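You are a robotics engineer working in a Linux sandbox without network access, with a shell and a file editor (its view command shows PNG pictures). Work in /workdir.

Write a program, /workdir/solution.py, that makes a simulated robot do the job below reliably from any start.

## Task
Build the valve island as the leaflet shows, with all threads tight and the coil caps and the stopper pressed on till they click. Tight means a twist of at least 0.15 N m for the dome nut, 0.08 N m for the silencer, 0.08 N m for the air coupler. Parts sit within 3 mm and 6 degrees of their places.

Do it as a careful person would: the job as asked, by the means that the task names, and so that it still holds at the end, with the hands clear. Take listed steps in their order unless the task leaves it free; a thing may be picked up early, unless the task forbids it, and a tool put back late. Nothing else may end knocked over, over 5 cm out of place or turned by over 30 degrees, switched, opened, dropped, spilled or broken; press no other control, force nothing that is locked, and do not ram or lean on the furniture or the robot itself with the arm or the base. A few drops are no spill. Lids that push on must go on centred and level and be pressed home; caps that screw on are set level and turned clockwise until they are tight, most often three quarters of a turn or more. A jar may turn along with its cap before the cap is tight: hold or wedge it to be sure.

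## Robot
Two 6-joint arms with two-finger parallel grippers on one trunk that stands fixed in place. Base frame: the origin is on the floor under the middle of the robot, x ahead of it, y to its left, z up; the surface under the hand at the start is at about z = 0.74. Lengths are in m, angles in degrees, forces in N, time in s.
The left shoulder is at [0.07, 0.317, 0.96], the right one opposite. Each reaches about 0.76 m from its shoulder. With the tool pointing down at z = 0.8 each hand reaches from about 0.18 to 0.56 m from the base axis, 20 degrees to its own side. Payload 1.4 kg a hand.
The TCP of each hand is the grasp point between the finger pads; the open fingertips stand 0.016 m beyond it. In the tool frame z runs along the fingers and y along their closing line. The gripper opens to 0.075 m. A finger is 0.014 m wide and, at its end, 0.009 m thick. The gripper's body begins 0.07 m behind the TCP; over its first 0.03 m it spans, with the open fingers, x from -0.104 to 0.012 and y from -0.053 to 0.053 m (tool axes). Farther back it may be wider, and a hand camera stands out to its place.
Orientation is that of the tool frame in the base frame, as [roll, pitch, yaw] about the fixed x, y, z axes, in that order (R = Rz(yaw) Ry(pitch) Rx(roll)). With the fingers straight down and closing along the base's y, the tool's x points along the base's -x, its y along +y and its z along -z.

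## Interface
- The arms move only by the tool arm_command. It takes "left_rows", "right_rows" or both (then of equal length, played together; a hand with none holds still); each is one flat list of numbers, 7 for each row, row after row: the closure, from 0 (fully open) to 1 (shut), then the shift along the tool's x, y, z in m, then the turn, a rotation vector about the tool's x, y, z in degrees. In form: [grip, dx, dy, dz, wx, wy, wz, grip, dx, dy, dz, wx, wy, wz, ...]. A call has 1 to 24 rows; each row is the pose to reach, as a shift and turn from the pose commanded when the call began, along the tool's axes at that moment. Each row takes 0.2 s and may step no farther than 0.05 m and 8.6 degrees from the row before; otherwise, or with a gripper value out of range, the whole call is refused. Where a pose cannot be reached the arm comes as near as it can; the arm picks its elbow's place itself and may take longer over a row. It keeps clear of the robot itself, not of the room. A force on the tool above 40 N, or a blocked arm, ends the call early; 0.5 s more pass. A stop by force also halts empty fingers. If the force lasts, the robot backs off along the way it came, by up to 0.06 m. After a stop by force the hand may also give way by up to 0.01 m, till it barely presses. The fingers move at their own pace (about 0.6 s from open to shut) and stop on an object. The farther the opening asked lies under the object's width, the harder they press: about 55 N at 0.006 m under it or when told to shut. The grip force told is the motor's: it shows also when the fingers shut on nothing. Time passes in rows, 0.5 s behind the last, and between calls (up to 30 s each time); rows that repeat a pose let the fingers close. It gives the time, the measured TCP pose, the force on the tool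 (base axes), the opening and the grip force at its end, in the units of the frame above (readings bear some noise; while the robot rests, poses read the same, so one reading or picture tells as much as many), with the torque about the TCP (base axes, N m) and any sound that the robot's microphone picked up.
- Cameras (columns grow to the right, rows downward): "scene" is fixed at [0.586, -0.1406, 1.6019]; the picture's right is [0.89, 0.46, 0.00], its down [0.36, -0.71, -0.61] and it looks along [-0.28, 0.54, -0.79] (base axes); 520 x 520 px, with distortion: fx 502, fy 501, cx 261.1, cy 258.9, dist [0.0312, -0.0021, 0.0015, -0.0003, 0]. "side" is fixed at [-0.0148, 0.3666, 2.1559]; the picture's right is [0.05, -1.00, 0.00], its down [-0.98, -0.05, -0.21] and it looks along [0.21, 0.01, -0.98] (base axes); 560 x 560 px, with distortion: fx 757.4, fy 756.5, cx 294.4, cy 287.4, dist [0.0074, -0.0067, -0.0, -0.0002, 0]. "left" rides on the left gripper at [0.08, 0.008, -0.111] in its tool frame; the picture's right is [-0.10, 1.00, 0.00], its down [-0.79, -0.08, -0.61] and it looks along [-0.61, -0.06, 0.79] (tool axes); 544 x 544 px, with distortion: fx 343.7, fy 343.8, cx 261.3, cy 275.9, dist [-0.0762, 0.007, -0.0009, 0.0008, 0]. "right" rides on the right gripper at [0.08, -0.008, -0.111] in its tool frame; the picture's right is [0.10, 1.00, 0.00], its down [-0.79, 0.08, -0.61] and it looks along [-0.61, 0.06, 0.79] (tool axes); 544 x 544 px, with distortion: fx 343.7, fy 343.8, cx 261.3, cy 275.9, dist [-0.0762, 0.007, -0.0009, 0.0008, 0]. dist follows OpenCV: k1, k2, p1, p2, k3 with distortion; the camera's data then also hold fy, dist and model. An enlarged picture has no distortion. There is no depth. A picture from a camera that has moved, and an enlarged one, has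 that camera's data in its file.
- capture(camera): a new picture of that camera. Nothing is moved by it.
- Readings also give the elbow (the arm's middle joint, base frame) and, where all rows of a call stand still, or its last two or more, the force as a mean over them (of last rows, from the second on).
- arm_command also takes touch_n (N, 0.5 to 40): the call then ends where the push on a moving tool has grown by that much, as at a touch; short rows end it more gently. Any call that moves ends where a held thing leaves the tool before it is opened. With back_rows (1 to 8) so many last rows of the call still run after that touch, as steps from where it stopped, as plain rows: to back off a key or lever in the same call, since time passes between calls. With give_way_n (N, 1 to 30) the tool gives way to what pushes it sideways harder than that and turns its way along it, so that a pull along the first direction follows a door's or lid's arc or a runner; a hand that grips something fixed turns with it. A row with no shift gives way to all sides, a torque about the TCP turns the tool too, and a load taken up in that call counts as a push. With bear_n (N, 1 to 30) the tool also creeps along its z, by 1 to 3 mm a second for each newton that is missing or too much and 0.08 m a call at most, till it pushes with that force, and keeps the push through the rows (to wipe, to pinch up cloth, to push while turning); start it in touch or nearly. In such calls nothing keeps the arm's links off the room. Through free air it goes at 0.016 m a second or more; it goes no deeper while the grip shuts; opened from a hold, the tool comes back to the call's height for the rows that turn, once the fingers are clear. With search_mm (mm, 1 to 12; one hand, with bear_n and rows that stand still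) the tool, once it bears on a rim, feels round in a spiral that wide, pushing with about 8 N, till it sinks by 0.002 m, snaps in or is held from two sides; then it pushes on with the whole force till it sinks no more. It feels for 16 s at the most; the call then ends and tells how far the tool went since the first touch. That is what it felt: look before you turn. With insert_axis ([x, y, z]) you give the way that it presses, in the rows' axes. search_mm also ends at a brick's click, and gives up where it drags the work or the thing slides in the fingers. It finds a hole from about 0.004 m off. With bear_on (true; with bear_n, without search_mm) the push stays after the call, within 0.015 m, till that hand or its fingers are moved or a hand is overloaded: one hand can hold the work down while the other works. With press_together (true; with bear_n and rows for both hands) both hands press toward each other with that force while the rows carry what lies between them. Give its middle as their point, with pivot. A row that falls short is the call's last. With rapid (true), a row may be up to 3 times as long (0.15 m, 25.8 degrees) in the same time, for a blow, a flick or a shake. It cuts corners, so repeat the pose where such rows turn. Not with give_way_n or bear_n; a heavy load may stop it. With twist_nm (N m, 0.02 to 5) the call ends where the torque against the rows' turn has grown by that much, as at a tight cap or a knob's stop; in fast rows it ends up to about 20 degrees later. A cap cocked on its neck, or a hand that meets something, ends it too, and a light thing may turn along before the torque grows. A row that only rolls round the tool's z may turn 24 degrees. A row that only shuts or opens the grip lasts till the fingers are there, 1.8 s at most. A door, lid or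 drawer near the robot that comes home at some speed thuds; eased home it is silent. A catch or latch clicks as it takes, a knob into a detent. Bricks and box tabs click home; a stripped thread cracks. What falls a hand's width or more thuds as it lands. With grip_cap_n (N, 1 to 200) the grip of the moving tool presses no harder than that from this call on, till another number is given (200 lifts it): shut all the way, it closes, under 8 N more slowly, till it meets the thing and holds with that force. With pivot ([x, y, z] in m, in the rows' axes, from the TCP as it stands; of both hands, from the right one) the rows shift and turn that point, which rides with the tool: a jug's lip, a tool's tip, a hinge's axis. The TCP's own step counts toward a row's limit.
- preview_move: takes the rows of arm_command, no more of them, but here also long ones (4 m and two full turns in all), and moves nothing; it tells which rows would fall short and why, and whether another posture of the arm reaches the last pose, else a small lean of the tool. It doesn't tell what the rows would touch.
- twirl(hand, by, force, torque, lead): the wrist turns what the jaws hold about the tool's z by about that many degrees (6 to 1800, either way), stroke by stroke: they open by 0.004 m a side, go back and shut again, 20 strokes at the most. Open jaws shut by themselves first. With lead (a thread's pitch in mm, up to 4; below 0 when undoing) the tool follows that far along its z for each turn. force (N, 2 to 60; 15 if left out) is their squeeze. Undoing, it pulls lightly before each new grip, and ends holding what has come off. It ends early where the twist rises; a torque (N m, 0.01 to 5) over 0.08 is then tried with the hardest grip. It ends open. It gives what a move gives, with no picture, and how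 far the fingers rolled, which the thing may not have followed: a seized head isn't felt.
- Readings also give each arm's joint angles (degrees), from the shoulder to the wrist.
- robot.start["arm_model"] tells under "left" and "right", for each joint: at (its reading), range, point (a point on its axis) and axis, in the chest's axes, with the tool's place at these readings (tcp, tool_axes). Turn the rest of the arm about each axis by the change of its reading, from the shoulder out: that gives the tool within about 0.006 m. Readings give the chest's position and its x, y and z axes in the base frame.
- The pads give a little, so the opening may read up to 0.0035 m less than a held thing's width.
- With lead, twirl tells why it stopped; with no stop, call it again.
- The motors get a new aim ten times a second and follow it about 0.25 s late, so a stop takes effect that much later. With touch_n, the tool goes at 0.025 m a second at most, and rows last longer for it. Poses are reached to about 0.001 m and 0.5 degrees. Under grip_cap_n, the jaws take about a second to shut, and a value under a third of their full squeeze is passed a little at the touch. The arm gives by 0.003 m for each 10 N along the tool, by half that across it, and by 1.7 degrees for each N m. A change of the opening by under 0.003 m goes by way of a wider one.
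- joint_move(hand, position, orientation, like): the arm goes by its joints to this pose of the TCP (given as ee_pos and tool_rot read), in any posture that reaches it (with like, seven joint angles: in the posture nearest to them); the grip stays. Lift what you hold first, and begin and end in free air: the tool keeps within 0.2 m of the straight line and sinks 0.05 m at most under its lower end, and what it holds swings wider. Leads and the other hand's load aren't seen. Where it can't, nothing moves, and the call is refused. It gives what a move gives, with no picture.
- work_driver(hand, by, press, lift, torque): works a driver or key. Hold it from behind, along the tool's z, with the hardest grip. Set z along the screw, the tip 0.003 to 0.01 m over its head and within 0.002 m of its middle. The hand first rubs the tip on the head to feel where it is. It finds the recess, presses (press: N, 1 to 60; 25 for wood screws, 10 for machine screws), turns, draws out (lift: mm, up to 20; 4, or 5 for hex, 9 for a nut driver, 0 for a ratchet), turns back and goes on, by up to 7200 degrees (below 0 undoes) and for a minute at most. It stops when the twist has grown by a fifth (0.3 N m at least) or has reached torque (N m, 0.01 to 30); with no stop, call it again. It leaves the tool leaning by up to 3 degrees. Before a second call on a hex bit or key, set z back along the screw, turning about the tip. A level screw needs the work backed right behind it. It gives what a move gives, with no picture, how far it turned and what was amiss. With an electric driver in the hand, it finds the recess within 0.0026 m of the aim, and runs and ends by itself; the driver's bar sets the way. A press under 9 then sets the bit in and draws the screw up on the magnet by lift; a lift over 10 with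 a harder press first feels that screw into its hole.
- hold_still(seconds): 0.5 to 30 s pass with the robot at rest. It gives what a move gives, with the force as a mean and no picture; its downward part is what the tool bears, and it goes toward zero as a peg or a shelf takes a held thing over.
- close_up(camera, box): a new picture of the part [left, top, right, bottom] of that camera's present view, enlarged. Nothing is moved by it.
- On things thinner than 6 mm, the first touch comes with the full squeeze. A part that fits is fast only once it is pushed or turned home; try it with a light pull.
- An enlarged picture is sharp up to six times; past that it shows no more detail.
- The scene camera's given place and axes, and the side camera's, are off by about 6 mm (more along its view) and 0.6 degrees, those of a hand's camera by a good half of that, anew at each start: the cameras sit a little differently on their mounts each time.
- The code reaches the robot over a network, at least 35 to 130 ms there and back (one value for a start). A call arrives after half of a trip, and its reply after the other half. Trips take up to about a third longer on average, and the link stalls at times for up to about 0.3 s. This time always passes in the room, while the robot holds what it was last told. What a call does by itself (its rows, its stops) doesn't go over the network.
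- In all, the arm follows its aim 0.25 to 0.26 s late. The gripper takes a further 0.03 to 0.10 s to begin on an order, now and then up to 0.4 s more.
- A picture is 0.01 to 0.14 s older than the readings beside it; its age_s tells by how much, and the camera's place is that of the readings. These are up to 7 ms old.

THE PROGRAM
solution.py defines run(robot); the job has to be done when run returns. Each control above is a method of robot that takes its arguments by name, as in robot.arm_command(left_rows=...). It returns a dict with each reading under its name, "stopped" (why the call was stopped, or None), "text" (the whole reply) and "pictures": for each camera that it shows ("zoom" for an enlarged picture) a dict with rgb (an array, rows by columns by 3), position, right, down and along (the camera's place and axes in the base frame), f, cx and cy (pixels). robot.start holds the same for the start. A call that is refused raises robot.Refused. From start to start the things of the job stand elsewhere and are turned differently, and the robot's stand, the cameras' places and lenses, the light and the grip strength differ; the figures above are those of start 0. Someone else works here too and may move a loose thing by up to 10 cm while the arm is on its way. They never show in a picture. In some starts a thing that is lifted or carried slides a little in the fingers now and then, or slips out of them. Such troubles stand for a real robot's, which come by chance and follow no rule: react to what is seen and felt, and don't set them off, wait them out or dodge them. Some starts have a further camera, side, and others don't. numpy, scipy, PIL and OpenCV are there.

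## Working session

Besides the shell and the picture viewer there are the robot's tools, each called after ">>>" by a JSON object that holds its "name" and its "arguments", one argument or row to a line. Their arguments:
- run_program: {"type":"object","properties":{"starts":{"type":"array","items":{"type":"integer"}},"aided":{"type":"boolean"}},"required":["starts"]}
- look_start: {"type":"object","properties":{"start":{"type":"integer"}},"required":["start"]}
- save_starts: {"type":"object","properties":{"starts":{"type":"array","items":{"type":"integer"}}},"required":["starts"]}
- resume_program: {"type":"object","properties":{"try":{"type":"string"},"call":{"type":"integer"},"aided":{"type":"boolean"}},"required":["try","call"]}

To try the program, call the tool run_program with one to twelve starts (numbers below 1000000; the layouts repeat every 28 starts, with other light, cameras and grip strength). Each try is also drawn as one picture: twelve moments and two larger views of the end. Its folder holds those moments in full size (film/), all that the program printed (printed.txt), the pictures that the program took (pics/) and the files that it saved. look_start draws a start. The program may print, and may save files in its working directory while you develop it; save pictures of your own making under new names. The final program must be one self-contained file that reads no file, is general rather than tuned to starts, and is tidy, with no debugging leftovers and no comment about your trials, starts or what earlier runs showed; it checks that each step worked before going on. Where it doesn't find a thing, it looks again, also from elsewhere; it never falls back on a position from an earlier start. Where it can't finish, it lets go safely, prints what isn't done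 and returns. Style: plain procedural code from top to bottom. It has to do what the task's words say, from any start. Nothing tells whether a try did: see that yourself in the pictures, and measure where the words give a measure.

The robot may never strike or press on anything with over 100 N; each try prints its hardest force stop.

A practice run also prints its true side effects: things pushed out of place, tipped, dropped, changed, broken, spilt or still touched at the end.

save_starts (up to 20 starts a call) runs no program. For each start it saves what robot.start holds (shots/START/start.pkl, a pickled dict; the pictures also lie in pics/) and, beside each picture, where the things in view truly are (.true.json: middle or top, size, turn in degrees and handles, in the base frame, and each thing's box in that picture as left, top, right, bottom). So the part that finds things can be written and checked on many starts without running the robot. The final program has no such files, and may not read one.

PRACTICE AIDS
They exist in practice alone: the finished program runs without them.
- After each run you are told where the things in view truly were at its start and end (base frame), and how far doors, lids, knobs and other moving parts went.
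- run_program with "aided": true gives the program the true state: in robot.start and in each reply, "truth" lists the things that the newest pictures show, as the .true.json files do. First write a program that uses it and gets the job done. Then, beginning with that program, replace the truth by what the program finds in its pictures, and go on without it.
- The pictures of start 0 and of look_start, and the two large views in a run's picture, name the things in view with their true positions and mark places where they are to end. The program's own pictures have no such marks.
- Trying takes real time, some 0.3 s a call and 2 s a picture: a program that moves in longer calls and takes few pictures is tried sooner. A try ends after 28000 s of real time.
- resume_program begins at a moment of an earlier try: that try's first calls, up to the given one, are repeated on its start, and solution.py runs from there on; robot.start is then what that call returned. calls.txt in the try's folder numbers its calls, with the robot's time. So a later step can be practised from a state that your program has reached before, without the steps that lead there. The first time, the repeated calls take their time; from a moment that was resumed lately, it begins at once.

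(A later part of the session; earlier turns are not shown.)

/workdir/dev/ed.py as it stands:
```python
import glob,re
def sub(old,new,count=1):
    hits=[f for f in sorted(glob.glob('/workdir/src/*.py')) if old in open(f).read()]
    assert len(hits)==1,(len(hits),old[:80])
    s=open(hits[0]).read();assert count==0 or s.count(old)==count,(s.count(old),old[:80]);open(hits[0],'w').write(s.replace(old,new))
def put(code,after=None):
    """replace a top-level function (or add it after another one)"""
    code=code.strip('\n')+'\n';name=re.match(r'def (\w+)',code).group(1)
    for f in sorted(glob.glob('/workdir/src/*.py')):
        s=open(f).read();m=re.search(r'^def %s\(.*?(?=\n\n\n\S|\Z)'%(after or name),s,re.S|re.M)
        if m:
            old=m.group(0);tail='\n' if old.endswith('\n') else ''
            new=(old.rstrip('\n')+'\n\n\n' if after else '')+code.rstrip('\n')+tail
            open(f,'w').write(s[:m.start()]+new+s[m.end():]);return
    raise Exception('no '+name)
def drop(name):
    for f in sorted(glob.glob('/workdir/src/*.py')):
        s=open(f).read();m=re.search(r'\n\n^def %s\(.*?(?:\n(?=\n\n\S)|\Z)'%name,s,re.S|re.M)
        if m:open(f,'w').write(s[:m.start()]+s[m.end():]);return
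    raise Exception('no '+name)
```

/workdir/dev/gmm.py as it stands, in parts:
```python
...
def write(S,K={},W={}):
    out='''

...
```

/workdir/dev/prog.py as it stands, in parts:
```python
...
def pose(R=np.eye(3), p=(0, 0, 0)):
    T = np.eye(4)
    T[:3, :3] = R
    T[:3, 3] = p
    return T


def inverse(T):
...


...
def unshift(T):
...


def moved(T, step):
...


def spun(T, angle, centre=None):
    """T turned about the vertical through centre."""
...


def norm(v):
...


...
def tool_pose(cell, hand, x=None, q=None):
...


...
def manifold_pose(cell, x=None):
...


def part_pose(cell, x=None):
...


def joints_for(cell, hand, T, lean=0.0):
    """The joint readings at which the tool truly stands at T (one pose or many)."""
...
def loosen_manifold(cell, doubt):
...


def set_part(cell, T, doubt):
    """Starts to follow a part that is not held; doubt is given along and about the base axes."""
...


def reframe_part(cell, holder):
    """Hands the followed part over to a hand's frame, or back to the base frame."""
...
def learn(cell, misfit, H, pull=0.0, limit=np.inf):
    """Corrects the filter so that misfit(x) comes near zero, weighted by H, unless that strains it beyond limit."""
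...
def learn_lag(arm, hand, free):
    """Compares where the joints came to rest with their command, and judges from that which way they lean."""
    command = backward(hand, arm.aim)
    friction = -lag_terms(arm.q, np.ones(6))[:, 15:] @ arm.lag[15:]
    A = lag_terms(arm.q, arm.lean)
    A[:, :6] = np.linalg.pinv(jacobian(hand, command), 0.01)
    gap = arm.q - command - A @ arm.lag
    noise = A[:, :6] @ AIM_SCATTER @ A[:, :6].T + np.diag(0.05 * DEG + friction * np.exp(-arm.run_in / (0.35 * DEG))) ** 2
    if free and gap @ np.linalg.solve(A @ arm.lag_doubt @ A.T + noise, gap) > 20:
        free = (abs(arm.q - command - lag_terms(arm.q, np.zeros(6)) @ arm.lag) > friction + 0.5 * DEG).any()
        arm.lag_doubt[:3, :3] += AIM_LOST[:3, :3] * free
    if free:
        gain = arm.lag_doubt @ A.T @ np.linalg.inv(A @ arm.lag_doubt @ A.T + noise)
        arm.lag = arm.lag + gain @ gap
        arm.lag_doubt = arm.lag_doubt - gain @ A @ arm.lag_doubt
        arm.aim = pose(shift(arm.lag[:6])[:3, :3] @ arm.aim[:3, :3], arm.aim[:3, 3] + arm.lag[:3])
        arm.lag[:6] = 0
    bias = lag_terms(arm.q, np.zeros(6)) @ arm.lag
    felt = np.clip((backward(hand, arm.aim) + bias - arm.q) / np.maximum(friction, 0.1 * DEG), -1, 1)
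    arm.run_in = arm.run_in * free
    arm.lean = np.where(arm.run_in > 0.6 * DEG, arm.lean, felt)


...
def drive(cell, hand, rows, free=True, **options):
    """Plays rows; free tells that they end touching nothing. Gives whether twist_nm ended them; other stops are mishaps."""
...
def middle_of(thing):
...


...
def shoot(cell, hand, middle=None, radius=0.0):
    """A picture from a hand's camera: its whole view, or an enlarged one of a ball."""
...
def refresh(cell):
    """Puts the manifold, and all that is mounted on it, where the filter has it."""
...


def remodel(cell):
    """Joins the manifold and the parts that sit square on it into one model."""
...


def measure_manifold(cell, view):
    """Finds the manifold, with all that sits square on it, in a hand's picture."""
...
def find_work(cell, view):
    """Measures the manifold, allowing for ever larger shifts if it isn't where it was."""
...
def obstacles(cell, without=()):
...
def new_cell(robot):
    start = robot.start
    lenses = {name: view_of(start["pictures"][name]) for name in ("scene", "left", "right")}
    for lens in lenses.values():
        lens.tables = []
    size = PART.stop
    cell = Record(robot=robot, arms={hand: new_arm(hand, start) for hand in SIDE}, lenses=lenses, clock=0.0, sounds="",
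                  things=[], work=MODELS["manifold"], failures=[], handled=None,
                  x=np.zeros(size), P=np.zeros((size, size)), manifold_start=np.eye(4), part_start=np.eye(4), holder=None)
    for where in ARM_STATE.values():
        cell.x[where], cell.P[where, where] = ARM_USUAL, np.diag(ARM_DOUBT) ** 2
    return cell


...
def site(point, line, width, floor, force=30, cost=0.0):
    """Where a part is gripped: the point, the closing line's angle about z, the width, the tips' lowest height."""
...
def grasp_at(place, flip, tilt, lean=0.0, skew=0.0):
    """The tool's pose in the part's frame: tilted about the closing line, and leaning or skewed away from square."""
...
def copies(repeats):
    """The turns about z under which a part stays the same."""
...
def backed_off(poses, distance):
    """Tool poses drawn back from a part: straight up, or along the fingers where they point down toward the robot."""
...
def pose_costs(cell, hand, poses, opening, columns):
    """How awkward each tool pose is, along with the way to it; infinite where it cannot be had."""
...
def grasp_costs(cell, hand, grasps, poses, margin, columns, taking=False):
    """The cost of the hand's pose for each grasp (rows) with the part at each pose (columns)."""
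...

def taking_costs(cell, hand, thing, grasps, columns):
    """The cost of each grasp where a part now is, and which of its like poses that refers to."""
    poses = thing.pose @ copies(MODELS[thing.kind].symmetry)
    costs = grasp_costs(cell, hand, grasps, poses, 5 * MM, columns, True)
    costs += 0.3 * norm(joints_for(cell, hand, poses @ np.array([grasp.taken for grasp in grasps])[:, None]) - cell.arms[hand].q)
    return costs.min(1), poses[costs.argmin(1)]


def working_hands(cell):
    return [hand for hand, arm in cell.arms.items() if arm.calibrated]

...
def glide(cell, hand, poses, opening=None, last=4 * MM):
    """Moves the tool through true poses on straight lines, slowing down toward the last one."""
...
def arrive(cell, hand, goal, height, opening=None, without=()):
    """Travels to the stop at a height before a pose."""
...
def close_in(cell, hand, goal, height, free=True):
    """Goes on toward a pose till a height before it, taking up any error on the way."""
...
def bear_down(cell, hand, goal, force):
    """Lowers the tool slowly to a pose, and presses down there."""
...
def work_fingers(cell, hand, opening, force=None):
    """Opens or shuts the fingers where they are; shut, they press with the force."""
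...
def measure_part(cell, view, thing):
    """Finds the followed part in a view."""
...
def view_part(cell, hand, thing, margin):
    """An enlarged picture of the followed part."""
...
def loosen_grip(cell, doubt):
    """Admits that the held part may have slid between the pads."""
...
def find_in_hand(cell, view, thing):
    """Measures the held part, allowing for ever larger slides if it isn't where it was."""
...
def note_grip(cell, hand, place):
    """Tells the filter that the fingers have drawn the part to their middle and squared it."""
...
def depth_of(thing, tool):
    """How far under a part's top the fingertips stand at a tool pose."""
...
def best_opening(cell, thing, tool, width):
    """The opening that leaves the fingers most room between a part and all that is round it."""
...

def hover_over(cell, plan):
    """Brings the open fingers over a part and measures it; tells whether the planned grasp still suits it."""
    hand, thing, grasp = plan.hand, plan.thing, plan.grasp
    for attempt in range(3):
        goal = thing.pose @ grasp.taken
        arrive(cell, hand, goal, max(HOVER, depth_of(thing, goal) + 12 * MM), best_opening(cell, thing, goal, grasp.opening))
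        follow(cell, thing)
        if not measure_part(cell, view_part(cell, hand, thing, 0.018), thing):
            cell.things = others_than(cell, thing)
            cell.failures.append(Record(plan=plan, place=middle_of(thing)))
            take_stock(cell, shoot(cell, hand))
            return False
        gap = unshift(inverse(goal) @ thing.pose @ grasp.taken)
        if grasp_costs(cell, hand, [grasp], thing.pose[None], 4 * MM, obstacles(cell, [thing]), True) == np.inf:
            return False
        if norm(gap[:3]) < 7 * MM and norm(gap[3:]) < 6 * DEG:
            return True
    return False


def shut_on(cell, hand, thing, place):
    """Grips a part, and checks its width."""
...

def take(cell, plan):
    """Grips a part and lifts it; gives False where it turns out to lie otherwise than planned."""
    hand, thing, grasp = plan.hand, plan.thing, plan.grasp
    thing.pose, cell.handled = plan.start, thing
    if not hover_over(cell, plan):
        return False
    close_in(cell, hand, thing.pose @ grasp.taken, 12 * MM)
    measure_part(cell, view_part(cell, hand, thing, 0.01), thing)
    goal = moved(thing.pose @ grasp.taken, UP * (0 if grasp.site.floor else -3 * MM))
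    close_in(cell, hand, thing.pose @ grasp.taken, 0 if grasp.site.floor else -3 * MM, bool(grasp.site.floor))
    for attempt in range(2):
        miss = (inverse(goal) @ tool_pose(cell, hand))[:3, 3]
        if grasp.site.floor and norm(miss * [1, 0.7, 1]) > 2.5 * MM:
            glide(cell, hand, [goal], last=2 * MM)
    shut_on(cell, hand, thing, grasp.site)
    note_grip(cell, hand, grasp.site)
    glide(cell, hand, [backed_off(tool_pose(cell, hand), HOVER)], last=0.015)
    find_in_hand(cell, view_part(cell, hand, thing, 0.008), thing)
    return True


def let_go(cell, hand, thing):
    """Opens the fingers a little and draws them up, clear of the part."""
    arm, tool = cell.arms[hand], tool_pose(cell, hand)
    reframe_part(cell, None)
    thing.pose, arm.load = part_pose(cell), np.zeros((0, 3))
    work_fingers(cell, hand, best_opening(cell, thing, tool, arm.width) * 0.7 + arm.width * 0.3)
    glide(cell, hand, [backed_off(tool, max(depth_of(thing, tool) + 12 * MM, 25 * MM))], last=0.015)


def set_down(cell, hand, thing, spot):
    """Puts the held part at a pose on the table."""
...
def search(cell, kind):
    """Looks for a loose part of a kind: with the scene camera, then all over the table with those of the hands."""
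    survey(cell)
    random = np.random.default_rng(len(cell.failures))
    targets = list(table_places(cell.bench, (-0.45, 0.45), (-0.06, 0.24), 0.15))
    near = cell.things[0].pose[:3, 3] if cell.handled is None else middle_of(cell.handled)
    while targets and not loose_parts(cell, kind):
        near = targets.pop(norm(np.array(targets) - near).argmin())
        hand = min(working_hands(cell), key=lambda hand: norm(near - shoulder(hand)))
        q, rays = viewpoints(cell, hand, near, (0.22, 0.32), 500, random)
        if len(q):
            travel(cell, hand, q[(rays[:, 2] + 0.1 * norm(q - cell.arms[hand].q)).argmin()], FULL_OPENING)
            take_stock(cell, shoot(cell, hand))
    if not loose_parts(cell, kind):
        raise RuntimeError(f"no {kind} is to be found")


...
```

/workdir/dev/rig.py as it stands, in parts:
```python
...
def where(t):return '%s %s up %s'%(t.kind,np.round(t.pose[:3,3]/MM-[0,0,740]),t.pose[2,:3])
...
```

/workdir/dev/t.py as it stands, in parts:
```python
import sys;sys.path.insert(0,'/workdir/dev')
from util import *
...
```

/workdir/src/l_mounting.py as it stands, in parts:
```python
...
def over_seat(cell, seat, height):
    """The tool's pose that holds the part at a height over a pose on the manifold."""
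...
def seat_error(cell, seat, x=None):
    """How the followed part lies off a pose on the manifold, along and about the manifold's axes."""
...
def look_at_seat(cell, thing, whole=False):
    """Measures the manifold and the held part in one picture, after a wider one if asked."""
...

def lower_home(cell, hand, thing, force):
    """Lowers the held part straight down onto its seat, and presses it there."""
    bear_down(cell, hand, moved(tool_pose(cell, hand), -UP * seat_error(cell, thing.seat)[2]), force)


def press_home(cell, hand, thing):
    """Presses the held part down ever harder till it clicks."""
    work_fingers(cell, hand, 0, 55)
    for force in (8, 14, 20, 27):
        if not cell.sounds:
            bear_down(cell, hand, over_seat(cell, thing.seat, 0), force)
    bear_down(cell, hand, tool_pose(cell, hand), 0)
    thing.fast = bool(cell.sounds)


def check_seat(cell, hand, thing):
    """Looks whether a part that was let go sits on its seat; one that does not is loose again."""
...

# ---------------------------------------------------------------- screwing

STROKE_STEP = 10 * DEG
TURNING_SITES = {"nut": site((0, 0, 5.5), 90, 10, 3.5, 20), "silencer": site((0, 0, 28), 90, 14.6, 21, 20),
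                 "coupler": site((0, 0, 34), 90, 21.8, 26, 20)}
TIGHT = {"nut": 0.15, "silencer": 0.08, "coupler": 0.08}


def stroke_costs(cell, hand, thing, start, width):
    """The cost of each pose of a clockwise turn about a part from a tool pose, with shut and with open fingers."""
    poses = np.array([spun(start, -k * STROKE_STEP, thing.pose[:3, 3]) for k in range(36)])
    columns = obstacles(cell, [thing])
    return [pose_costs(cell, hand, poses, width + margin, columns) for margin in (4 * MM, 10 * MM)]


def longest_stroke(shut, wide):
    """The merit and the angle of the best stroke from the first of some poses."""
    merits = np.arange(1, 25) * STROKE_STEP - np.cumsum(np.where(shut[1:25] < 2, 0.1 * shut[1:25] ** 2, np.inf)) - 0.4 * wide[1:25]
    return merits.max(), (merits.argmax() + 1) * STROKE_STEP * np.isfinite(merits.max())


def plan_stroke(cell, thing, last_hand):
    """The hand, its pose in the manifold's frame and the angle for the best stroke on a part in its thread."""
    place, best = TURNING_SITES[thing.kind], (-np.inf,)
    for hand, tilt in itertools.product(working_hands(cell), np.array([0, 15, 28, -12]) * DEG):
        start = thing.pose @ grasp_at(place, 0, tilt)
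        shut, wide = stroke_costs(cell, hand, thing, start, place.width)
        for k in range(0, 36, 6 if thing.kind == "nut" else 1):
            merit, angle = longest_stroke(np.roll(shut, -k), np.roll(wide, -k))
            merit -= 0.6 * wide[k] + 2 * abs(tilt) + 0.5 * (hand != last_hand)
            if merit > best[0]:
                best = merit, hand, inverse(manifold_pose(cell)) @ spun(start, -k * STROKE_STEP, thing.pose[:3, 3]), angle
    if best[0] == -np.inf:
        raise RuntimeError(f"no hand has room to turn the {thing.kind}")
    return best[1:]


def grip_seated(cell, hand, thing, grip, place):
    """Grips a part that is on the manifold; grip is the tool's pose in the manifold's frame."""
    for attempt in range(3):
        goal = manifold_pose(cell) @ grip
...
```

```bash
cd /workdir; for r in "026_start1 right" "026_start24 left" "026_start24 right"; do echo $r; OMP_NUM_THREADS=1 python dev/t.py $r 0 2000 | sed 's/  */ /g; s/\[ /[/g; s/dq \[[^]]*\]//' | awk '/tw/{f=1} f' | head -34 | cut -c1-110; done
```

```text
026_start1 right
 692 n23 tw dz -1 raw [-0.64 -0.53 -1.28]  Fz -0.2 x 0.83 learned [-0.91 -1.06 -1.73]
 695 n 4 dz 29 raw [-1.98 0.22 -1. ]  Fz -1.3 x 0.67 learned [-0.9 -1.04 -1.66]
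 700 n22 dz -13 raw [0.13 0.86 -2.15]  Fz 0.9 x 0.53 learned [-0.95 -1.05 -1.68]
 701 n 5 dz -16 raw [0.16 1.34 -1.74]  Fz 1.1 x 0.74 learned [-1. -1.01 -1.79]
 708 n19 tw dz -0 raw [0.71 1.53 -0.23]  Fz 0.1 x 0.66 learned [-0.96 -0.99 -1.8 ]
 711 n 4 dz 28 raw [-1.99 -0.86 -1.57]  Fz -1.0 x 0.67 learned [-1.06 -0.97 -1.77]
 716 n22 dz -10 raw [-1.23 0. -3.01]  Fz 1.5 x 0.57 learned [-1.34 -1.19 -1.91]
 717 n 5 dz -14 raw [0.51 1.25 -1.13]  Fz 0.9 x 0.79 learned [-1.32 -1.25 -2.11]
 724 n19 tw dz -1 raw [0.12 2.3 -0.65]  Fz -0.8 x 0.65 learned [-1.29 -1.23 -2.11]
 727 n 4 dz 29 raw [-1.13 -1.1 -0.54]  Fz -1.2 x 0.68 learned [-1.01 -1.17 -1.74]
 732 n22 dz -11 raw [-1.17 -0.02 -2.32]  Fz 0.7 x 0.62 learned [-1.15 -1.21 -1.75]
 734 n 5 dz -14 raw [0.05 0.32 -0.58]  Fz 0.7 x 0.71 learned [-1.14 -1.19 -1.8 ]
 740 n19 tw dz -0 raw [-0.2 2.24 0.01]  Fz 0.3 x 0.74 learned [-1.1 -1.17 -1.81]
 743 n 4 dz 28 raw [-0.82 -0.32 -0.83]  Fz -1.2 x 0.68 learned [-1.02 -1.16 -1.81]
 748 n22 dz -10 raw [-0. 0.42 -0.92]  Fz 1.6 x 0.67 learned [-1.22 -1.32 -1.83]
 750 n 5 dz -16 raw [0.3 0.46 -0.37]  Fz 0.4 x 0.66 learned [-1.19 -1.39 -1.81]
 756 n19 tw dz -1 raw [0.8 2.37 0.73]  Fz 1.3 x 0.76 learned [-1.15 -1.37 -1.82]
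 759 n 4 dz 30 raw [-1.3 -0.56 0.01]  Fz -1.2 x 0.68 learned [-1.12 -1.32 -1.74]
 764 n22 dz -10 raw [1.05 1.25 -0.45]  Fz 0.5 x 0.67 learned [-1.11 -1.18 -1.74]
 766 n 5 dz -16 raw [0.14 0.9 0.21]  Fz 1.6 x 0.64 learned [-1.22 -1.24 -1.58]
 772 n19 tw dz -0 raw [1.08 1.6 1.73]  Fz 0.6 x 0.75 learned [-1.18 -1.22 -1.59]
 776 n 4 dz 32 raw [0.07 -2.44 5.37]  Fz 0.1 x 0.77 learned [-1.05 -1.15 -1.61]
 782 n24 dz -11 raw [0.34 -3.19 2.7 ]  Fz 1.2 x 0.60 learned [-1.2 -1.58 -1.39]
 784 n 6 dz -17 raw [0.93 -1.74 4.88]  Fz 1.4 x 0.73 learned [-1.16 -1.58 -1.12]
 791 n19 tw dz -0 raw [1.45 -1.53 4.47]  Fz 0.0 x 0.66 learned [-1.13 -1.56 -1.13]
 794 n 4 dz 29 raw [-0.56 -3.09 4.56]  Fz -1.9 x 0.67 learned [-0.93 -1.52 -0.77]
 800 n24 dz -16 raw [0.01 -2.91 2.77]  Fz 0.9 x 0.60 learned [-1.05 -1.66 -0.76]
 802 n 5 dz -16 raw [-0.18 -1.93 3.26]  Fz 0.7 x 0.73 learned [-1.17 -1.67 -0.75]
 808 n19 tw dz -0 raw [-0.05 -0.33 4.55]  Fz 1.1 x 0.86 learned [-1.13 -1.65 -0.76]
 811 n 4 dz 28 raw [0.67 -2.1 4.67]  Fz 0.0 x 0.68 learned [-0.65 -1.7 -0.44]
 816 n22 dz -11 raw [1.17 -1.86 3.5 ]  Fz 0.6 x 0.73 learned [-0.73 -1.83 -0.44]
 818 n 5 dz -16 raw [0.43 -2.33 4.13]  Fz 0.6 x 0.71 learned [-0.75 -1.92 -0.17]
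 825 n19 tw dz -0 raw [1.53 -0.54 5.54]  Fz 0.3 x 0.75 learned [-0.71 -1.9 -0.18]
 828 n 4 dz 28 raw [-1.24 -2.07 4.85]  Fz -1.1 x 0.67 learned [-0.64 -1.8 -0.05]
026_start24 left
 380 n20 tw L dz 3 raw [-1.9 -0.13 -5.57]  Fz 3.0 x 0.86 learned [-3.4 -2.37 -7.55]
 384 n 4 dz 32 raw [-0.56 0.37 0.38]  Fz -0.9 x 0.67 learned [1.72 -1.47 1.12]
 393 n30 dz -16 raw [1.73 4.29 3.72]  Fz 0.9 x 0.80 learned [1.86 2.98 3.17]
 396 n 6 dz -30 raw [-3.21 -0.22 -5.31]  Fz 0.2 x 1.89 learned [-2.58 -0.68 -4.84]
 400 n 4 dz 36 raw [-3.6 -1.53 -4.85]  Fz -1.0 x 0.87 learned [-2.89 -1.06 -5.41]
 403 n 9 dz 154 raw [-3.57 -0.84 -6.29]  Fz -0.9 x 0.87 learned [-1.92 -0.24 -5.04]
 408 n15 dz -188 raw [-3.77 -3.41 -8.43]  Fz 1.3 x 2.53 learned [-2.09 -2.94 -6.89]
 417 n32 dz -23 raw [-4.51 2.9 -9.05]  Fz 0.5 x 1.50 learned [-3.21 0.73 -7.37]
 420 n 6 dz -20 raw [-4.28 2.96 -8.21]  Fz 0.0 x 1.53 learned [-3.13 1.34 -6.95]
 422 n 5 dz -10 raw [-3.02 2.92 -5.7 ]  Fz 1.2 x 1.09 learned [-2.57 1.53 -5.82]
 424 n 3 dz -1 raw [-2.03 4.03 -5.92]  Fz 0.5 x 1.40 learned [-2.17 1.91 -5.36]
 428 n 4 dz 36 raw [-5.4 4.4 -5.57]  Fz -0.7 x 0.76 learned [-3.25 2.86 -5.89]
 436 n26 L dz 54 raw [-3.91 1.38 -8.75]  Fz 0.8 x 1.40 learned [-1.87 0.91 -7.33]
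 439 n 5 L dz -11 raw [-3.04 -0.39 -7.68]  Fz 0.4 x 1.71 learned [-1.8 -0.73 -7.02]
 440 n 5 L dz -12 raw [-3.32 0.47 -3.77]  Fz 5.0 x 0.68 learned [-1.84 -0.72 -7.02]
 445 n20 tw L dz 3 raw [-0.51 -0.06 -4.17]  Fz 1.3 x 0.97 learned [-1.81 -0.73 -7.02]
 449 n 4 dz 33 raw [-2.15 0.33 -0.07]  Fz -1.1 x 0.78 learned [0.07 -0.4 0.65]
 458 n30 dz -27 raw [-4.34 -0.14 -6.51]  Fz 0.7 x 1.70 learned [-1.97 -0.38 -3.99]
 460 n 5 dz -14 raw [-4.08 -0.3 -7.59]  Fz 1.0 x 1.56 learned [-2.61 -1.04 -5.87]
 470 n27 tw dz 1 raw [-0.81 -0.46 -4.64]  Fz -4.1 x 0.60 learned [-2.59 -1.04 -5.87]
 473 n 3 dz 31 raw [1.27 -0.46 6.17]  Fz -1.3 x 0.77 learned [2.16 -2.19 6.14]
 481 n30 dz -20 raw [-0.1 -1.63 4.18]  Fz 0.4 x 0.80 learned [1.86 -2.63 5.88]
 483 n 5 dz -17 raw [1.22 -1.34 4.8 ]  Fz 0.9 x 0.87 learned [1.89 -2.46 5.5 ]
 493 n27 tw dz 0 raw [4.76 -2.05 6.69]  Fz 1.1 x 0.60 learned [1.89 -2.46 5.5 ]
 496 n 4 dz 24 raw [-3.09 -0.62 -0.15]  Fz -1.7 x 0.68 learned [-0.22 -1.65 1.83]
 505 n32 dz -7 raw [-3.3 -0.37 -5.74]  Fz 0.3 x 1.50 learned [-1.46 -1.15 -3.3 ]
 507 n 5 dz -14 raw [-4.69 -0.29 -6.53]  Fz 0.6 x 0.82 learned [-2.21 -1.07 -3.7 ]
 516 n27 tw dz 1 raw [-0.57 1.17 -3.03]  Fz 1.3 x 0.60 learned [-2.21 -1.08 -3.71]
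 520 n 4 dz 31 raw [-1.17 0.14 0.7 ]  Fz -1.0 x 0.78 learned [-2.07 -1.65 -2.15]
 529 n32 dz -16 raw [-3.91 -0.03 -6.68]  Fz 2.1 x 1.60 learned [-2.77 -1.25 -4.64]
 531 n 5 dz -17 raw [-4.97 0.13 -8.75]  Fz 0.6 x 1.51 learned [-3.47 -1.04 -6.46]
 543 n27 tw dz 1 raw [-1.77 0.87 -5. ]  Fz -4.0 x 0.60 learned [-3.46 -1.05 -6.47]
 547 n 4 dz 30 raw [1.69 -0.58 4.99]  Fz -0.6 x 0.78 learned [2.04 -1.8 5.13]
 556 n30 dz -28 raw [-4.04 1.51 -5.97]  Fz 0.6 x 1.80 learned [-2.34 1.52 -4.27]
026_start24 right
```

```bash
cd /workdir; cat > dev/tx.py <<'E'
import sys,re,numpy as np
run,hand,a,b=sys.argv[1],sys.argv[2],float(sys.argv[3]),float(sys.argv[4])
s=open('/workdir/runs/%s/texts.txt'%run).read();last=None
for m in re.finditer(r'^(\d+) arm_command (\{.*?\}) \n(.*?)(?=^\d+ \w+ \{|\Z)',s,re.S|re.M):
    t=m.group(3);c=float(re.search(r'clock: ([\d.]+)',t).group(1))
    g=lambda k:np.array(eval(re.search(hand+'_'+k+r': (.*)',t).group(1)))
    p=g('ee_pos')*1e3
    if a<=c<=b and hand in m.group(2):print(m.group(1),c,re.sub(r"[{}']|_rows",'',m.group(2)),'dp',np.round(p-last,1),'F',g('ft_force'),'w %.1f'%(g('gripper_width')*1e3))
    last=p
E
python dev/tx.py 026_start24 left 440 530 | sed 's/  */ /g'
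```

```text
294 440.9 left: 3 dp [-3.6 -0.5 -7.4] F [ 0.5 -0.1 0.8] w 9.3
297 444.9 left: 5 dp [ 1.9 -1.5 -9.9] F [ 0.1 -0.6 0.4] w 9.3
299 446.8 left: 5 dp [ -2. 2.3 -13.6] F [0.6 0.1 5. ] w 9.3
302 452.3 left: 21, twist_nm: 0.1 dp [-0.9 -4.9 4.6] F [ 0.8 -0.6 1.3] w 9.2
304 454.5 left: 1 dp [-4.1 2.9 -1.3] F [ 0. 0.1 -0.9] w 26.2
306 456.1 left: 4 dp [ 6.9 -2.5 33.4] F [ 0. -0.3 -1.1] w 26.2
307 461.8 left: 24 dp [-0.3 5.1 -6.4] F [-1. -0.3 0.4] w 34.1
308 464.9 left: 7 dp [ -0.5 1.6 -22. ] F [-0.2 -0.4 0.7] w 34.1
310 467.9 left: 5 dp [ -0.7 -1.2 -14.1] F [ 0.4 -0.5 1. ] w 34.1
311 469.7 left: 1, grip_cap_n: 20.0 dp [-0.1 -0.3 0. ] F [-0.7 0.3 2.4] w 13.2
313 476.4 left: 24, twist_nm: 0.1 dp [-0.7 -6. 2. ] F [-0.7 0.8 -3.5] w 13.1
314 477.8 left: 4, twist_nm: 0.1 dp [ 1.9 -0.4 -0.2] F [ 2.1 1.6 -4.1] w 13.1
316 479.8 left: 1 dp [ 1.6 -1.7 7.5] F [ 0.7 -1. -0.7] w 30.2
318 481.2 left: 3 dp [ 1.9 1.4 30.1] F [-0.5 0.2 -1.3] w 30.2
319 486.8 left: 24 dp [-7.1 4.7 -3.9] F [ 1.9 -0.6 0.3] w 34.1
320 489.0 left: 7 dp [ 4. 3.3 -15.7] F [0.7 0.5 0.4] w 34.1
322 491.4 left: 5 dp [ -1.3 0.6 -17.5] F [ 0.3 -0.6 0.9] w 34.1
323 493.4 left: 1, grip_cap_n: 20.0 dp [ 1. -1.9 0.3] F [-0.7 -0.9 2.2] w 13.2
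325 499.9 left: 24, twist_nm: 0.1 dp [-1.5 -7.4 -1.3] F [1.4 0.7 2.7] w 13.1
326 501.3 left: 4, twist_nm: 0.1 dp [ 0.2 -0.6 1.8] F [2.3 0.7 1.1] w 13.1
328 503.4 left: 1 dp [-7.7 -0.2 -6.7] F [ 0.9 0.2 -0.7] w 30.0
330 504.9 left: 4 dp [ 1.7 1.9 25.5] F [ 0.1 -0.1 -1.7] w 30.0
331 510.8 left: 24 dp [-7.3 -0.2 25. ] F [-1.4 -1.2 -0.7] w 34.1
332 514.1 left: 9 dp [ 12.5 8. -32.4] F [-0.5 -0.5 0.3] w 34.1
334 516.3 left: 5 dp [ -1. -1.4 -12.7] F [-1. -0.4 0.6] w 34.1
335 518.3 left: 1, grip_cap_n: 20.0 dp [ 2.4 1.2 -0.6] F [-0.1 -0.1 0.9] w 13.1
337 523.9 left: 24, twist_nm: 0.1 dp [-0.2 -8.2 -0.5] F [1.2 0. 1. ] w 13.1
338 525.3 left: 4, twist_nm: 0.1 dp [-1.3 -0.4 1.5] F [ 0.2 -1. 1.3] w 13.1
340 527.5 left: 1 dp [-2.2 1.4 -0.5] F [ 0.2 -0.7 0. ] w 30.1
342 529.1 left: 4 dp [ 5.5 -0.3 31.1] F [ 0.6 0.5 -1. ] w 30.1
```

```bash
cd /workdir; for r in 1 7 16 24; do echo "== $r"; grep -E "TRUE (turned|entered)| turned |ENTERED nut|WORK nut" runs/026_start$r/log.txt | cut -d']' -f2- | sed 's/  */ /g; s/\[ /[/g; s/ man \[.*F / F /; s/ off .*//; s/ M \[.*//' | awk '/WORK/{print;n=0;next} n<9{print;n++}' | cut -c1-110 | head -32; done
```

```text
== 1
 WORK nut [-80. -12.]
 WORK nut [-80. -12.]
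 WORK nut [-80. -12.]
 WORK nut [80. -12.]
 ENTERED nut tries 3
 TRUE entered [80.66 -11.63] z [71. 84.] yaw 68.0 tilt 0 F [-3. 3.7 3.1]
 turned 50 total 50 False
 TRUE turned [80.66 -11.63] z [71. 83.] yaw 19.0 tilt 0 F [-2.2 1.6 2.7]
 turned 150 total 200 False
 TRUE turned [80.66 -11.63] z [70. 83.] yaw -130.0 tilt 0 F [1.2 1.1 -0.2]
 turned 120 total 320 False
 TRUE turned [80.66 -11.63] z [70. 83.] yaw 111.0 tilt 0 F [1.3 0.9 0.1]
 turned 120 total 440 False
== 7
 WORK nut [-80. -12.]
 WORK nut [-80. -12.]
 WORK nut [-80. -12.]
 WORK nut [80. -12.]
 ENTERED nut tries 6
 TRUE entered [79.47 -12.18] z [71. 84.] yaw 3.0 tilt 0 F [-0.6 0. 3.1]
 turned 130 total 130 False
 TRUE turned [79.47 -12.18] z [70. 83.] yaw -127.0 tilt 0 F [1.5 -0.3 0.8]
 turned 170 total 300 False
 TRUE turned [79.47 -12.18] z [70. 83.] yaw 66.0 tilt 0 F [2. 1.3 -5. ]
 turned 180 total 480 False
 TRUE turned [79.47 -12.18] z [69. 82.] yaw -112.0 tilt 0 F [0.9 1.8 -5. ]
 turned 180 total 660 False
== 16
 WORK nut [-80. -12.]
 ENTERED nut tries 1
 TRUE entered [-80. -12.] z [71. 84.] yaw 90.0 tilt 0 F [1.1 0.7 5.4]
 turned 130 total 130 False
 TRUE turned [-80. -12.] z [70. 83.] yaw -39.0 tilt 0 F [0.3 -0.5 3.1]
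 turned 180 total 310 False
 TRUE turned [-80. -12.] z [70. 83.] yaw 143.0 tilt 0 F [1.4 0.8 0.9]
 turned 180 total 489 False
 TRUE turned [-80. -12.] z [69. 82.] yaw -39.0 tilt 0 F [-0.6 2.3 -4.9]
 turned 180 total 669 False
 WORK nut [80. -12.]
 ENTERED nut tries 2
 TRUE entered [80. -13.] z [71. 84.] yaw 165.0 tilt 0 F [-1.2 -0.6 5.6]
 TRUE entered [-80. -12.] z [65. 78.] yaw 102.0 tilt 0 F [-1.2 -0.6 5.6]
 turned 100 total 100 False
 TRUE turned [80. -13.] z [70. 83.] yaw 65.0 tilt 0 F [-1.6 -1. 1.2]
 TRUE turned [-80. -12.] z [65. 78.] yaw 102.0 tilt 0 F [-1.6 -1. 1.2]
 turned 200 total 300 False
 TRUE turned [80. -13.] z [70. 83.] yaw -131.0 tilt 0 F [0.8 0. -3.3]
 TRUE turned [-80. -12.] z [65. 78.] yaw 102.0 tilt 0 F [0.8 0. -3.3]
== 24
 WORK nut [-80. -12.]
 WORK nut [-80. -12.]
 ENTERED nut tries 1
 TRUE entered [-80.23 -12.6 ] z [71. 84.] yaw 31.0 tilt 0 F [-0.7 -0.3 3.6]
 turned 130 total 130 False
 TRUE turned [-80.23 -12.6 ] z [70. 83.] yaw -98.0 tilt 0 F [0.5 -0.5 3. ]
 WORK nut [-80. -12.]
 WORK nut [80. -12.]
 ENTERED nut tries 1
 TRUE entered [-79.23 -12.62] z [70. 83.] yaw -98.0 tilt 0 F [0.6 0.1 5. ]
 TRUE entered [80.81 -11.41] z [71. 84.] yaw -178.0 tilt 0 F [0.6 0.1 5. ]
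 turned 130 total 130 False
 TRUE turned [-79.23 -12.62] z [70. 83.] yaw -98.0 tilt 0 F [0.8 -0.6 1.3]
 TRUE turned [80.81 -11.41] z [70. 83.] yaw 52.0 tilt 0 F [0.8 -0.6 1.3]
 turned 180 total 310 False
 TRUE turned [-79.23 -12.62] z [70. 83.] yaw -98.0 tilt 0 F [2.1 1.6 -4.1]
 TRUE turned [80.81 -11.41] z [70. 83.] yaw -126.0 tilt 0 F [2.1 1.6 -4.1]
```

```bash
cd /workdir; cp -r src src_bak2; cat > dev/e1.py <<'E'
import sys;sys.path.insert(0,'/workdir/dev')
from ed import *
sub("arm.lag_doubt[:3, :3] += AIM_LOST[:3, :3] * free","arm.lag_doubt[:3, :3] += AIM_LOST[:3, :3] * (1 if free else 0.04)")
put('''
def let_go(cell, hand, thing):
    """Opens the fingers a little and draws them up, clear of the part; the robot may have eased its aim meanwhile."""
    arm, tool = cell.arms[hand], tool_pose(cell, hand)
    reframe_part(cell, None)
    thing.pose, arm.load = part_pose(cell), np.zeros((0, 3))
    work_fingers(cell, hand, best_opening(cell, thing, tool, arm.width) * 0.7 + arm.width * 0.3)
    arm.lag_doubt[:3, :3] += 0.15 * AIM_LOST[:3, :3]
    glide(cell, hand, [backed_off(tool, max(depth_of(thing, tool) + 12 * MM, 25 * MM))], last=0.015)
''')
put('''
def reach_grip(cell, hand, goal, place):
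    """Lowers the open fingers round a part and corrects where they end; for a flat part they come down on its support."""
    beyond = 0 if place.floor else -3 * MM
    close_in(cell, hand, goal, beyond, bool(place.floor))
    for attempt in range(3):
        miss = (tool_pose(cell, hand) - goal)[:3, 3]
        if norm(miss @ goal[:3, :3] * [1, 0.7, 1]) < 2.5 * MM or not place.floor:
            break
        if attempt < 2 and cell.arms[hand].force[2] < 4:
            glide(cell, hand, [goal], last=2 * MM)
    if miss[2] > 3.5 * MM:
        raise RuntimeError("the fingers are held up on their way down")
''',after='hover_over')
put('''
def take(cell, plan):
    """Grips a part and lifts it; gives False where it turns out to lie otherwise than planned."""
    hand, thing, grasp = plan.hand, plan.thing, plan.grasp
    thing.pose, cell.handled = plan.start, thing
    cell.tried.append(plan.start @ grasp.taken)
    if not hover_over(cell, plan):
        return False
    close_in(cell, hand, thing.pose @ grasp.taken, 12 * MM)
    measure_part(cell, view_part(cell, hand, thing, 0.01), thing)
    reach_grip(cell, hand, thing.pose @ grasp.taken, grasp.site)
    shut_on(cell, hand, thing, grasp.site)
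    note_grip(cell, hand, grasp.site)
    glide(cell, hand, [backed_off(tool_pose(cell, hand), HOVER)], last=0.015)
    find_in_hand(cell, view_part(cell, hand, thing, 0.008), thing)
    cell.tried.pop()
    return True
''')
sub("            cell.failures.append(Record(plan=plan, place=middle_of(thing)))\n","")
sub("failures=[]","tried=[]")
sub("np.random.default_rng(len(cell.failures))","np.random.default_rng(len(cell.tried))")
put('''
def taking_costs(cell, hand, thing, grasps, columns):
    """The cost of each grasp where a part now is, and which of its like poses that refers to; those like a failed one cost more."""
    poses = thing.pose @ copies(MODELS[thing.kind].symmetry)
    tools = poses @ np.array([grasp.taken for grasp in grasps])[:, None]
    costs = grasp_costs(cell, hand, grasps, poses, 5 * MM, columns, True) + 0.3 * norm(joints_for(cell, hand, tools) - cell.arms[hand].q)
    for failed in cell.tried:
        costs += 2.5 * np.exp(-norm((tools - failed)[..., :3, 3]) / 0.04 - ((tools - failed)[..., :3, :3] ** 2).sum((-1, -2)) / 1.5)
    return costs.min(1), poses[costs.argmin(1)]
''')
put('''
def enter(cell, plan, seat):
    """Lowers the held part onto its pins or stud, or into its hole; where it lands beside them, it hops and tries again."""
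    hand, thing, goal, entry = plan.hand, plan.thing, plan.seat, seat.entry
    arrive(cell, hand, over_seat(cell, goal, entry), 22 * MM, without=[thing])
    loosen_grip(cell, 0.3 * MM)
    look_at_seat(cell, thing, True)
    for attempt in range(10):
        if pose_costs(cell, hand, over_seat(cell, goal, seat.rest)[None], cell.arms[hand].width, obstacles(cell, [thing])) == np.inf:
            raise RuntimeError(f"the {thing.kind} has slid too far in the fingers")
        if attempt or norm(seat_error(cell, goal)[:2]) > 6 * MM or norm(seat_error(cell, goal)[3:]) > 4 * DEG:
            arrive(cell, hand, over_seat(cell, goal, entry), 8 * MM, without=[thing])
        else:
            close_in(cell, hand, over_seat(cell, goal, entry), 9 * MM)
        look_at_seat(cell, thing)
        close_in(cell, hand, over_seat(cell, goal, entry), -6 * MM - seat.rest / 3, False)
        loosen_manifold(cell, 0.7 * MM)
        loosen_grip(cell, 0.3 * MM)
        look_at_seat(cell, thing)
        height = seat_error(cell, goal)[2]
        if thing.kind in THREADED and not seat.rest < height < entry and (height < entry or cell.arms[hand].force[2] > 2):
            learn(cell, lambda x: seat_error(cell, goal, x)[2:3] - np.clip(height, seat.rest, entry), np.eye(1) / (0.4 * MM) ** 2)
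        error = seat_error(cell, goal)
        sunk = error[2] < max(entry - 3 * MM, (entry + seat.rest) / 2) + 1.5 * MM * (thing.kind == "nut")
        if sunk and norm(error[:2]) < (1.7 * MM if thing.kind == "nut" else 2.5 * MM):
            learn(cell, lambda x: seat_error(cell, goal, x)[:2], np.eye(2) / (0.4 * MM) ** 2)
            thing.seat, thing.fast = moved(goal, UP * seat.rest), False
            return
        glide(cell, hand, [moved(tool_pose(cell, hand), UP * (entry + 10 * MM - error[2]))], last=0.01)
        loosen_manifold(cell, 0.7 * MM)
    raise RuntimeError(f"the {thing.kind} does not go onto its seat")
''')
drop('lower_home')
put('''
def press_home(cell, hand, thing):
    """Presses the held part down ever harder till it clicks; one that stays silent is fast only if it is as low as its seat."""
    work_fingers(cell, hand, 0, 55)
    for force in (8, 14, 20, 27):
        if not cell.sounds:
            bear_down(cell, hand, over_seat(cell, thing.seat, 0), force)
    bear_down(cell, hand, tool_pose(cell, hand), 0)
    thing.presses = getattr(thing, "presses", 0) + 1
    thing.fast = bool(cell.sounds) or thing.presses > 2
''')
put('''
def check_seat(cell, hand, thing, seat):
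    """Looks whether a part that was let go sits on its seat; one that does not is loose again."""
    loosen_manifold(cell, 1.5 * MM)
    refresh(cell)
    goal, thing.seat = pose(thing.seat[:3, :3], seat.pose[:3, 3]), None
    find_work(cell, shoot(cell, hand))
    for doubt in (1, 3):
        set_part(cell, manifold_pose(cell) @ goal, doubt * np.array([0.7 * MM, 0.7 * MM, 1.5 * MM, 2 * DEG, 2 * DEG, 2 * DEG]))
        if measure_part(cell, view_part(cell, hand, thing, 0.012), thing):
            break
    else:
        raise RuntimeError(f"the {thing.kind} is not on its seat")
    error = seat_error(cell, goal)
    if norm(error[:3]) > 2.5 * MM or norm(error[3:5]) > 5 * DEG:
        raise RuntimeError(f"the {thing.kind} does not sit right")
    thing.seat = goal
    remodel(cell)
''')
s=open('/workdir/src/l_mounting.py').read()
s=s[:s.index('# ---------------------------------------------------------------- screwing')]+'''# ---------------------------------------------------------------- screwing
#
# A part is run down its thread in long strokes, till the twist rises. Then it is gripped anew,
# by its flats where they can be had, and turned on slowly till the twist is well over the one asked.

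STROKE_STEP = 10 * DEG
PITCH = 1 * MM
TIGHT = {"nut": 0.15, "silencer": 0.08, "coupler": 0.08}
TURNING_SITES = {"nut": [site((0, 0, 5.5), 90, 10, 3.5, 55)],
                 "silencer": [site((0, 0, 28), 90, 14.6, 21, 55), site((0, 0, 11), 90, 17, 9, 55)],
                 "coupler": [site((0, 0, 34), 90, 21.8, 26, 55)]}
FLATS = (10 * MM, 17 * MM)


def stroke_costs(cell, hand, thing, start, width):
    """The cost of each pose of a clockwise turn about a part from a tool pose, with shut and with open fingers."""
    poses = np.array([spun(start, -k * STROKE_STEP, thing.pose[:3, 3]) for k in range(36)])
    columns = obstacles(cell, [thing])
    return [pose_costs(cell, hand, poses, width + margin, columns) for margin in (4 * MM, 10 * MM)]


def longest_stroke(shut, wide, most):
    """The merit and the angle of the best stroke from the first of some poses."""
    ahead = np.arange(1, int(most / STROKE_STEP + 1.5))
    merits = ahead * STROKE_STEP * max(1, 2 / most) - np.cumsum(np.where(shut[ahead] < 2.5, 0.1 * shut[ahead] ** 2, np.inf)) - 0.4 * wide[ahead]
    return merits.max(), ahead[merits.argmax()] * STROKE_STEP * np.isfinite(merits.max())


def plan_stroke(cell, thing, places, most, last_hand):
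    """The best stroke at the first of some sites that allows one: the hand, its pose in the manifold's frame and the angle."""
    for place in places:
        best = Record(merit=-np.inf)
        for hand, tilt in itertools.product(working_hands(cell), np.array([0, 15, 28, -12]) * DEG):
            start = thing.pose @ grasp_at(place, 0, tilt)
            shut, wide = stroke_costs(cell, hand, thing, start, place.width)
            for k in range(0, 36, 6 if place.width in FLATS else 1):
                merit, angle = longest_stroke(np.roll(shut, -k), np.roll(wide, -k), most)
                merit -= 0.6 * wide[k] + 2 * abs(tilt) + 0.5 * (hand != last_hand)
                if merit > best.merit:
                    grip = inverse(thing.pose) @ spun(start, -k * STROKE_STEP, thing.pose[:3, 3])
                    best = Record(merit=merit, hand=hand, site=place, grip=grip, angle=angle)
        if best.merit > -np.inf:
            return best
    raise RuntimeError(f"no hand has room to turn the {thing.kind}")


def grip_seated(cell, hand, thing, grip, place):
    """Grips a part that is on the manifold; grip is the tool's pose in the part's frame."""
    for attempt in range(3):
        goal = thing.pose @ grip
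        arrive(cell, hand, goal, depth_of(thing, goal) + 8 * MM, best_opening(cell, thing, goal, place.width))
        view = shoot(cell, hand, middle_of(thing), 0.055)
        if not measure_manifold(cell, view):
            find_work(cell, shoot(cell, hand))
        set_part(cell, thing.pose, np.array([0.3 * MM, 0.3 * MM, 0.5 * MM, 0.5 * DEG, 0.5 * DEG, 8 * DEG]))
        if place.width in FLATS and measure_part(cell, view, thing):
            thing.seat = spun(thing.seat, seat_error(cell, thing.seat)[5])
        refresh(cell)
        gap = unshift(inverse(goal) @ thing.pose @ grip)
        if norm(gap[:3]) < 7 * MM and norm(gap[3:]) < 12 * DEG:
            break
    reach_grip(cell, hand, thing.pose @ grip, place)
    shut_on(cell, hand, thing, place)
    set_part(cell, thing.pose, np.full(6, 0.5 * MM))
    reframe_part(cell, hand)


def turn_held(cell, hand, thing, angle, pace, twist):
    """Turns the held part clockwise about its own axis, bearing lightly on it; tells whether the twist rose that much."""
    n, start = int(angle / pace) + 1, tool_pose(cell, hand)
    poses = np.array([spun(start, -angle * k / n, part_pose(cell)[:3, 3]) for k in range(n + 1)])
    lean = np.clip(np.diff(joints_for(cell, hand, poses), axis=0) / PRESLIDING, -1, 1)
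    postures = list(joints_for(cell, hand, poses[1:], lean))
    risen = drive(cell, hand, [row(q, push=np.r_[-2 * UP, 0, 0, 0]) for q in postures + postures[-1:]], False, twist_nm=float(twist))
    turned = (0.5 - unshift(tool_pose(cell, hand) @ inverse(start))[5]) % (2 * np.pi) - 0.5
    thing.seat = moved(spun(thing.seat, seat_error(cell, thing.seat)[5]), -UP * PITCH * turned / (2 * np.pi))
    return risen


def start_thread(cell, hand, thing):
    """Gives the part its first turn, and feels by a light pull whether its thread has caught."""
    angle = longest_stroke(*stroke_costs(cell, hand, thing, tool_pose(cell, hand), cell.arms[hand].width), 150 * DEG)[1]
    height = tool_pose(cell, hand)[2, 3]
    turn_held(cell, hand, thing, max(angle, 30 * DEG), 7 * DEG, 0.2)
    if cell.arms[hand].force[2] > -2.5:
        bear_down(cell, hand, moved(tool_pose(cell, hand), 3 * MM * UP), -3)
    if tool_pose(cell, hand)[2, 3] > height + 5 * MM:
        thing.seat = None
        raise RuntimeError(f"the thread of the {thing.kind} has not caught")
    let_go(cell, hand, thing)


def screw_in(cell, hand, thing, seat):
    """Turns a part in its thread, stroke by stroke, till it is tight; gives the hand that did it."""
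    snug, pulls, sites = False, 0, TURNING_SITES[thing.kind]
    for attempt in range(50):
        loosen_manifold(cell, 2 * MM)
        refresh(cell)
        left = (thing.seat - seat.pose)[2, 3] / PITCH * 2 * np.pi
        stroke = plan_stroke(cell, thing, sites[::-1] if snug else sites, (40 if snug else 240) * DEG, hand)
        hand = stroke.hand
        grip_seated(cell, hand, thing, stroke.grip, stroke.site)
        if snug:
            thing.fast = turn_held(cell, hand, thing, stroke.angle, 2.5 * DEG, TIGHT[thing.kind] * max(1.45 - 0.12 * pulls, 1.1))
            thing.fast &= left < 300 * DEG or pulls > 1
            snug, pulls = False, pulls + 1
        else:
            snug = turn_held(cell, hand, thing, stroke.angle, 7 * DEG, 0.15 if left - stroke.angle > 300 * DEG else 0.065)
            snug |= left - stroke.angle < -300 * DEG
        thing.seat[2, 3] = max(thing.seat[2, 3], seat.pose[2, 3] - PITCH)
        let_go(cell, hand, thing)
        if thing.fast:
            return hand
    raise RuntimeError(f"the {thing.kind} does not come tight")
'''
open('/workdir/src/l_mounting.py','w').write(s)
E
python dev/e1.py; sed -n 1,400p src/d_vision.py | grep -n "^def " ; cat src/c_colours.py | cut -c1-200
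```

```text
10:def colour_table():
28:def shades(rgb, table_colour):
35:def colour_codes(rgb, table_colour):
41:def view_of(picture):
50:def project(view, points):
62:def pixels_of(view, points):
66:def rays_of(view, pixels):
73:def on_level(view, pixels, height):
79:def in_sight(view, pixels, border=0):
86:def sample(image, pixels):
91:def cut_out(view, low, high, scale):
106:def paint(canvas, view, shape, T, value=None):
125:def paint_things(view, things):
140:def evidence_near(view, shape, middle, reach, others, extra=0.0):
159:def slide(patch, shape, T, reach):
179:def match(patch, shape, starts, reach, spread, rounds):
198:def judge(patch, shape, T):
217:def cast(bodies, rays):
246:def outline(solid, eye, step):
274:def visible_edges(view, T, solids, others, count=None):
307:def find_steps(view, edges, reach):
327:def fit_edges(view, T, solids, others, prior, start, blur, count=None):


# Colour clusters of each stuff, against the table: weight, brightness and two hues, and the root of their covariance.
COLOURS = {
    "table": [(0.01, -1.03, 0.12, -0.23, 0.28, 0.00, 0.17, -0.03, -0.11, 0.16),
              (0.19, -0.71, -0.02, -0.03, 0.23, 0.01, 0.12, 0.02, -0.01, 0.12),
              (2.30, -0.06, -0.01, 0.00, 0.17, 0.00, 0.09, 0.00, -0.01, 0.08)],
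    "floor": [(1.00, 0.03, 0.59, 0.06, 0.18, -0.03, 0.10, -0.02, 0.00, 0.10)],
    "hole": [(0.40, -1.63, 0.14, -0.10, 0.18, 0.00, 0.24, -0.03, -0.01, 0.22),
             (0.60, -0.96, 0.10, -0.34, 0.23, 0.02, 0.16, 0.00, 0.01, 0.15)],
    "alu": [(0.13, -0.45, 0.00, -0.16, 0.28, 0.00, 0.11, -0.02, -0.01, 0.10),
            (0.63, 0.17, 0.18, -0.29, 0.15, 0.00, 0.08, 0.01, -0.01, 0.11),
            (0.23, 0.33, 0.24, -0.11, 0.17, 0.02, 0.09, 0.05, 0.01, 0.10)],
    "steel": [(0.49, -0.48, 0.06, -0.28, 0.20, -0.02, 0.13, 0.06, -0.04, 0.14),
              (0.05, -0.43, 0.43, 0.33, 0.16, -0.03, 0.21, -0.10, 0.32, 0.36),
              (0.46, -0.07, 0.18, -0.28, 0.31, 0.03, 0.10, 0.07, 0.02, 0.12)],
    "white": [(0.50, -0.11, 0.30, 0.22, 0.27, 0.01, 0.09, 0.00, 0.01, 0.10),
              (0.50, 0.34, 0.29, 0.09, 0.12, 0.01, 0.12, -0.01, 0.06, 0.12)],
    "blue": [(0.14, -0.72, -0.70, -1.42, 0.36, 0.09, 0.31, 0.06, 0.22, 0.17),
             (0.86, -0.60, -1.38, -1.94, 0.29, 0.01, 0.29, 0.01, 0.15, 0.09)],
    "brass": [(0.19, -0.67, 1.01, 1.63, 0.25, 0.00, 0.17, 0.03, 0.19, 0.23),
              (0.75, -0.68, 1.32, 2.27, 0.21, 0.00, 0.12, 0.06, 0.09, 0.14),
              (0.07, -0.01, 1.03, 2.17, 0.18, -0.08, 0.18, -0.03, 0.09, 0.20)],
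    "green": [(0.18, -0.94, -2.00, 1.53, 0.25, -0.02, 0.28, 0.02, -0.20, 0.10),
              (0.73, -0.42, -2.15, 1.65, 0.15, 0.14, 0.21, -0.10, -0.14, 0.08),
              (0.09, -0.42, -1.78, 1.82, 0.21, 0.11, 0.18, -0.08, -0.13, 0.09)],
    "black": [(0.03, -1.10, 0.75, 0.52, 0.21, 0.07, 0.26, 0.11, 0.35, 0.25),
              (0.36, -1.16, 0.09, -0.10, 0.22, -0.01, 0.17, 0.00, -0.02, 0.15),
              (0.62, -0.83, 0.20, -0.35, 0.21, 0.03, 0.13, 0.01, -0.04, 0.16)],
    "amber": [(0.75, -0.38, 1.64, 2.25, 0.26, -0.01, 0.11, 0.05, 0.07, 0.14),
              (0.25, -0.43, 1.35, 1.68, 0.34, -0.04, 0.21, -0.02, 0.27, 0.15)],
    "orange": [(0.42, -0.83, 2.31, 1.82, 0.20, 0.05, 0.17, 0.13, 0.26, 0.15),
               (0.58, -0.31, 2.33, 2.09, 0.14, -0.03, 0.12, -0.06, 0.11, 0.18)],
    "copper": [(0.92, -0.36, 1.79, 2.01, 0.21, -0.01, 0.08, 0.04, 0.02, 0.09),
               (0.08, -0.28, 1.56, 1.66, 0.18, -0.01, 0.14, 0.04, 0.13, 0.14)],
    "red": [(1.00, -0.73, 2.63, 0.20, 0.26, 0.04, 0.21, -0.01, 0.05, 0.14)],
    "wood": [(0.25, -0.57, 1.23, 1.48, 0.25, -0.01, 0.18, 0.01, 0.18, 0.13),
             (0.75, 0.01, 1.14, 1.46, 0.14, -0.06, 0.17, -0.06, 0.06, 0.12)],
    "rubber": [(1.00, -0.66, 0.50, 0.25, 0.18, 0.02, 0.11, 0.01, -0.01, 0.13)],
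    "slate": [(0.20, -0.73, -0.02, -0.32, 0.17, -0.01, 0.11, -0.01, -0.01, 0.14),
              (0.80, -0.31, 0.01, -0.43, 0.11, 0.01, 0.09, 0.02, -0.01, 0.10)],
}
```

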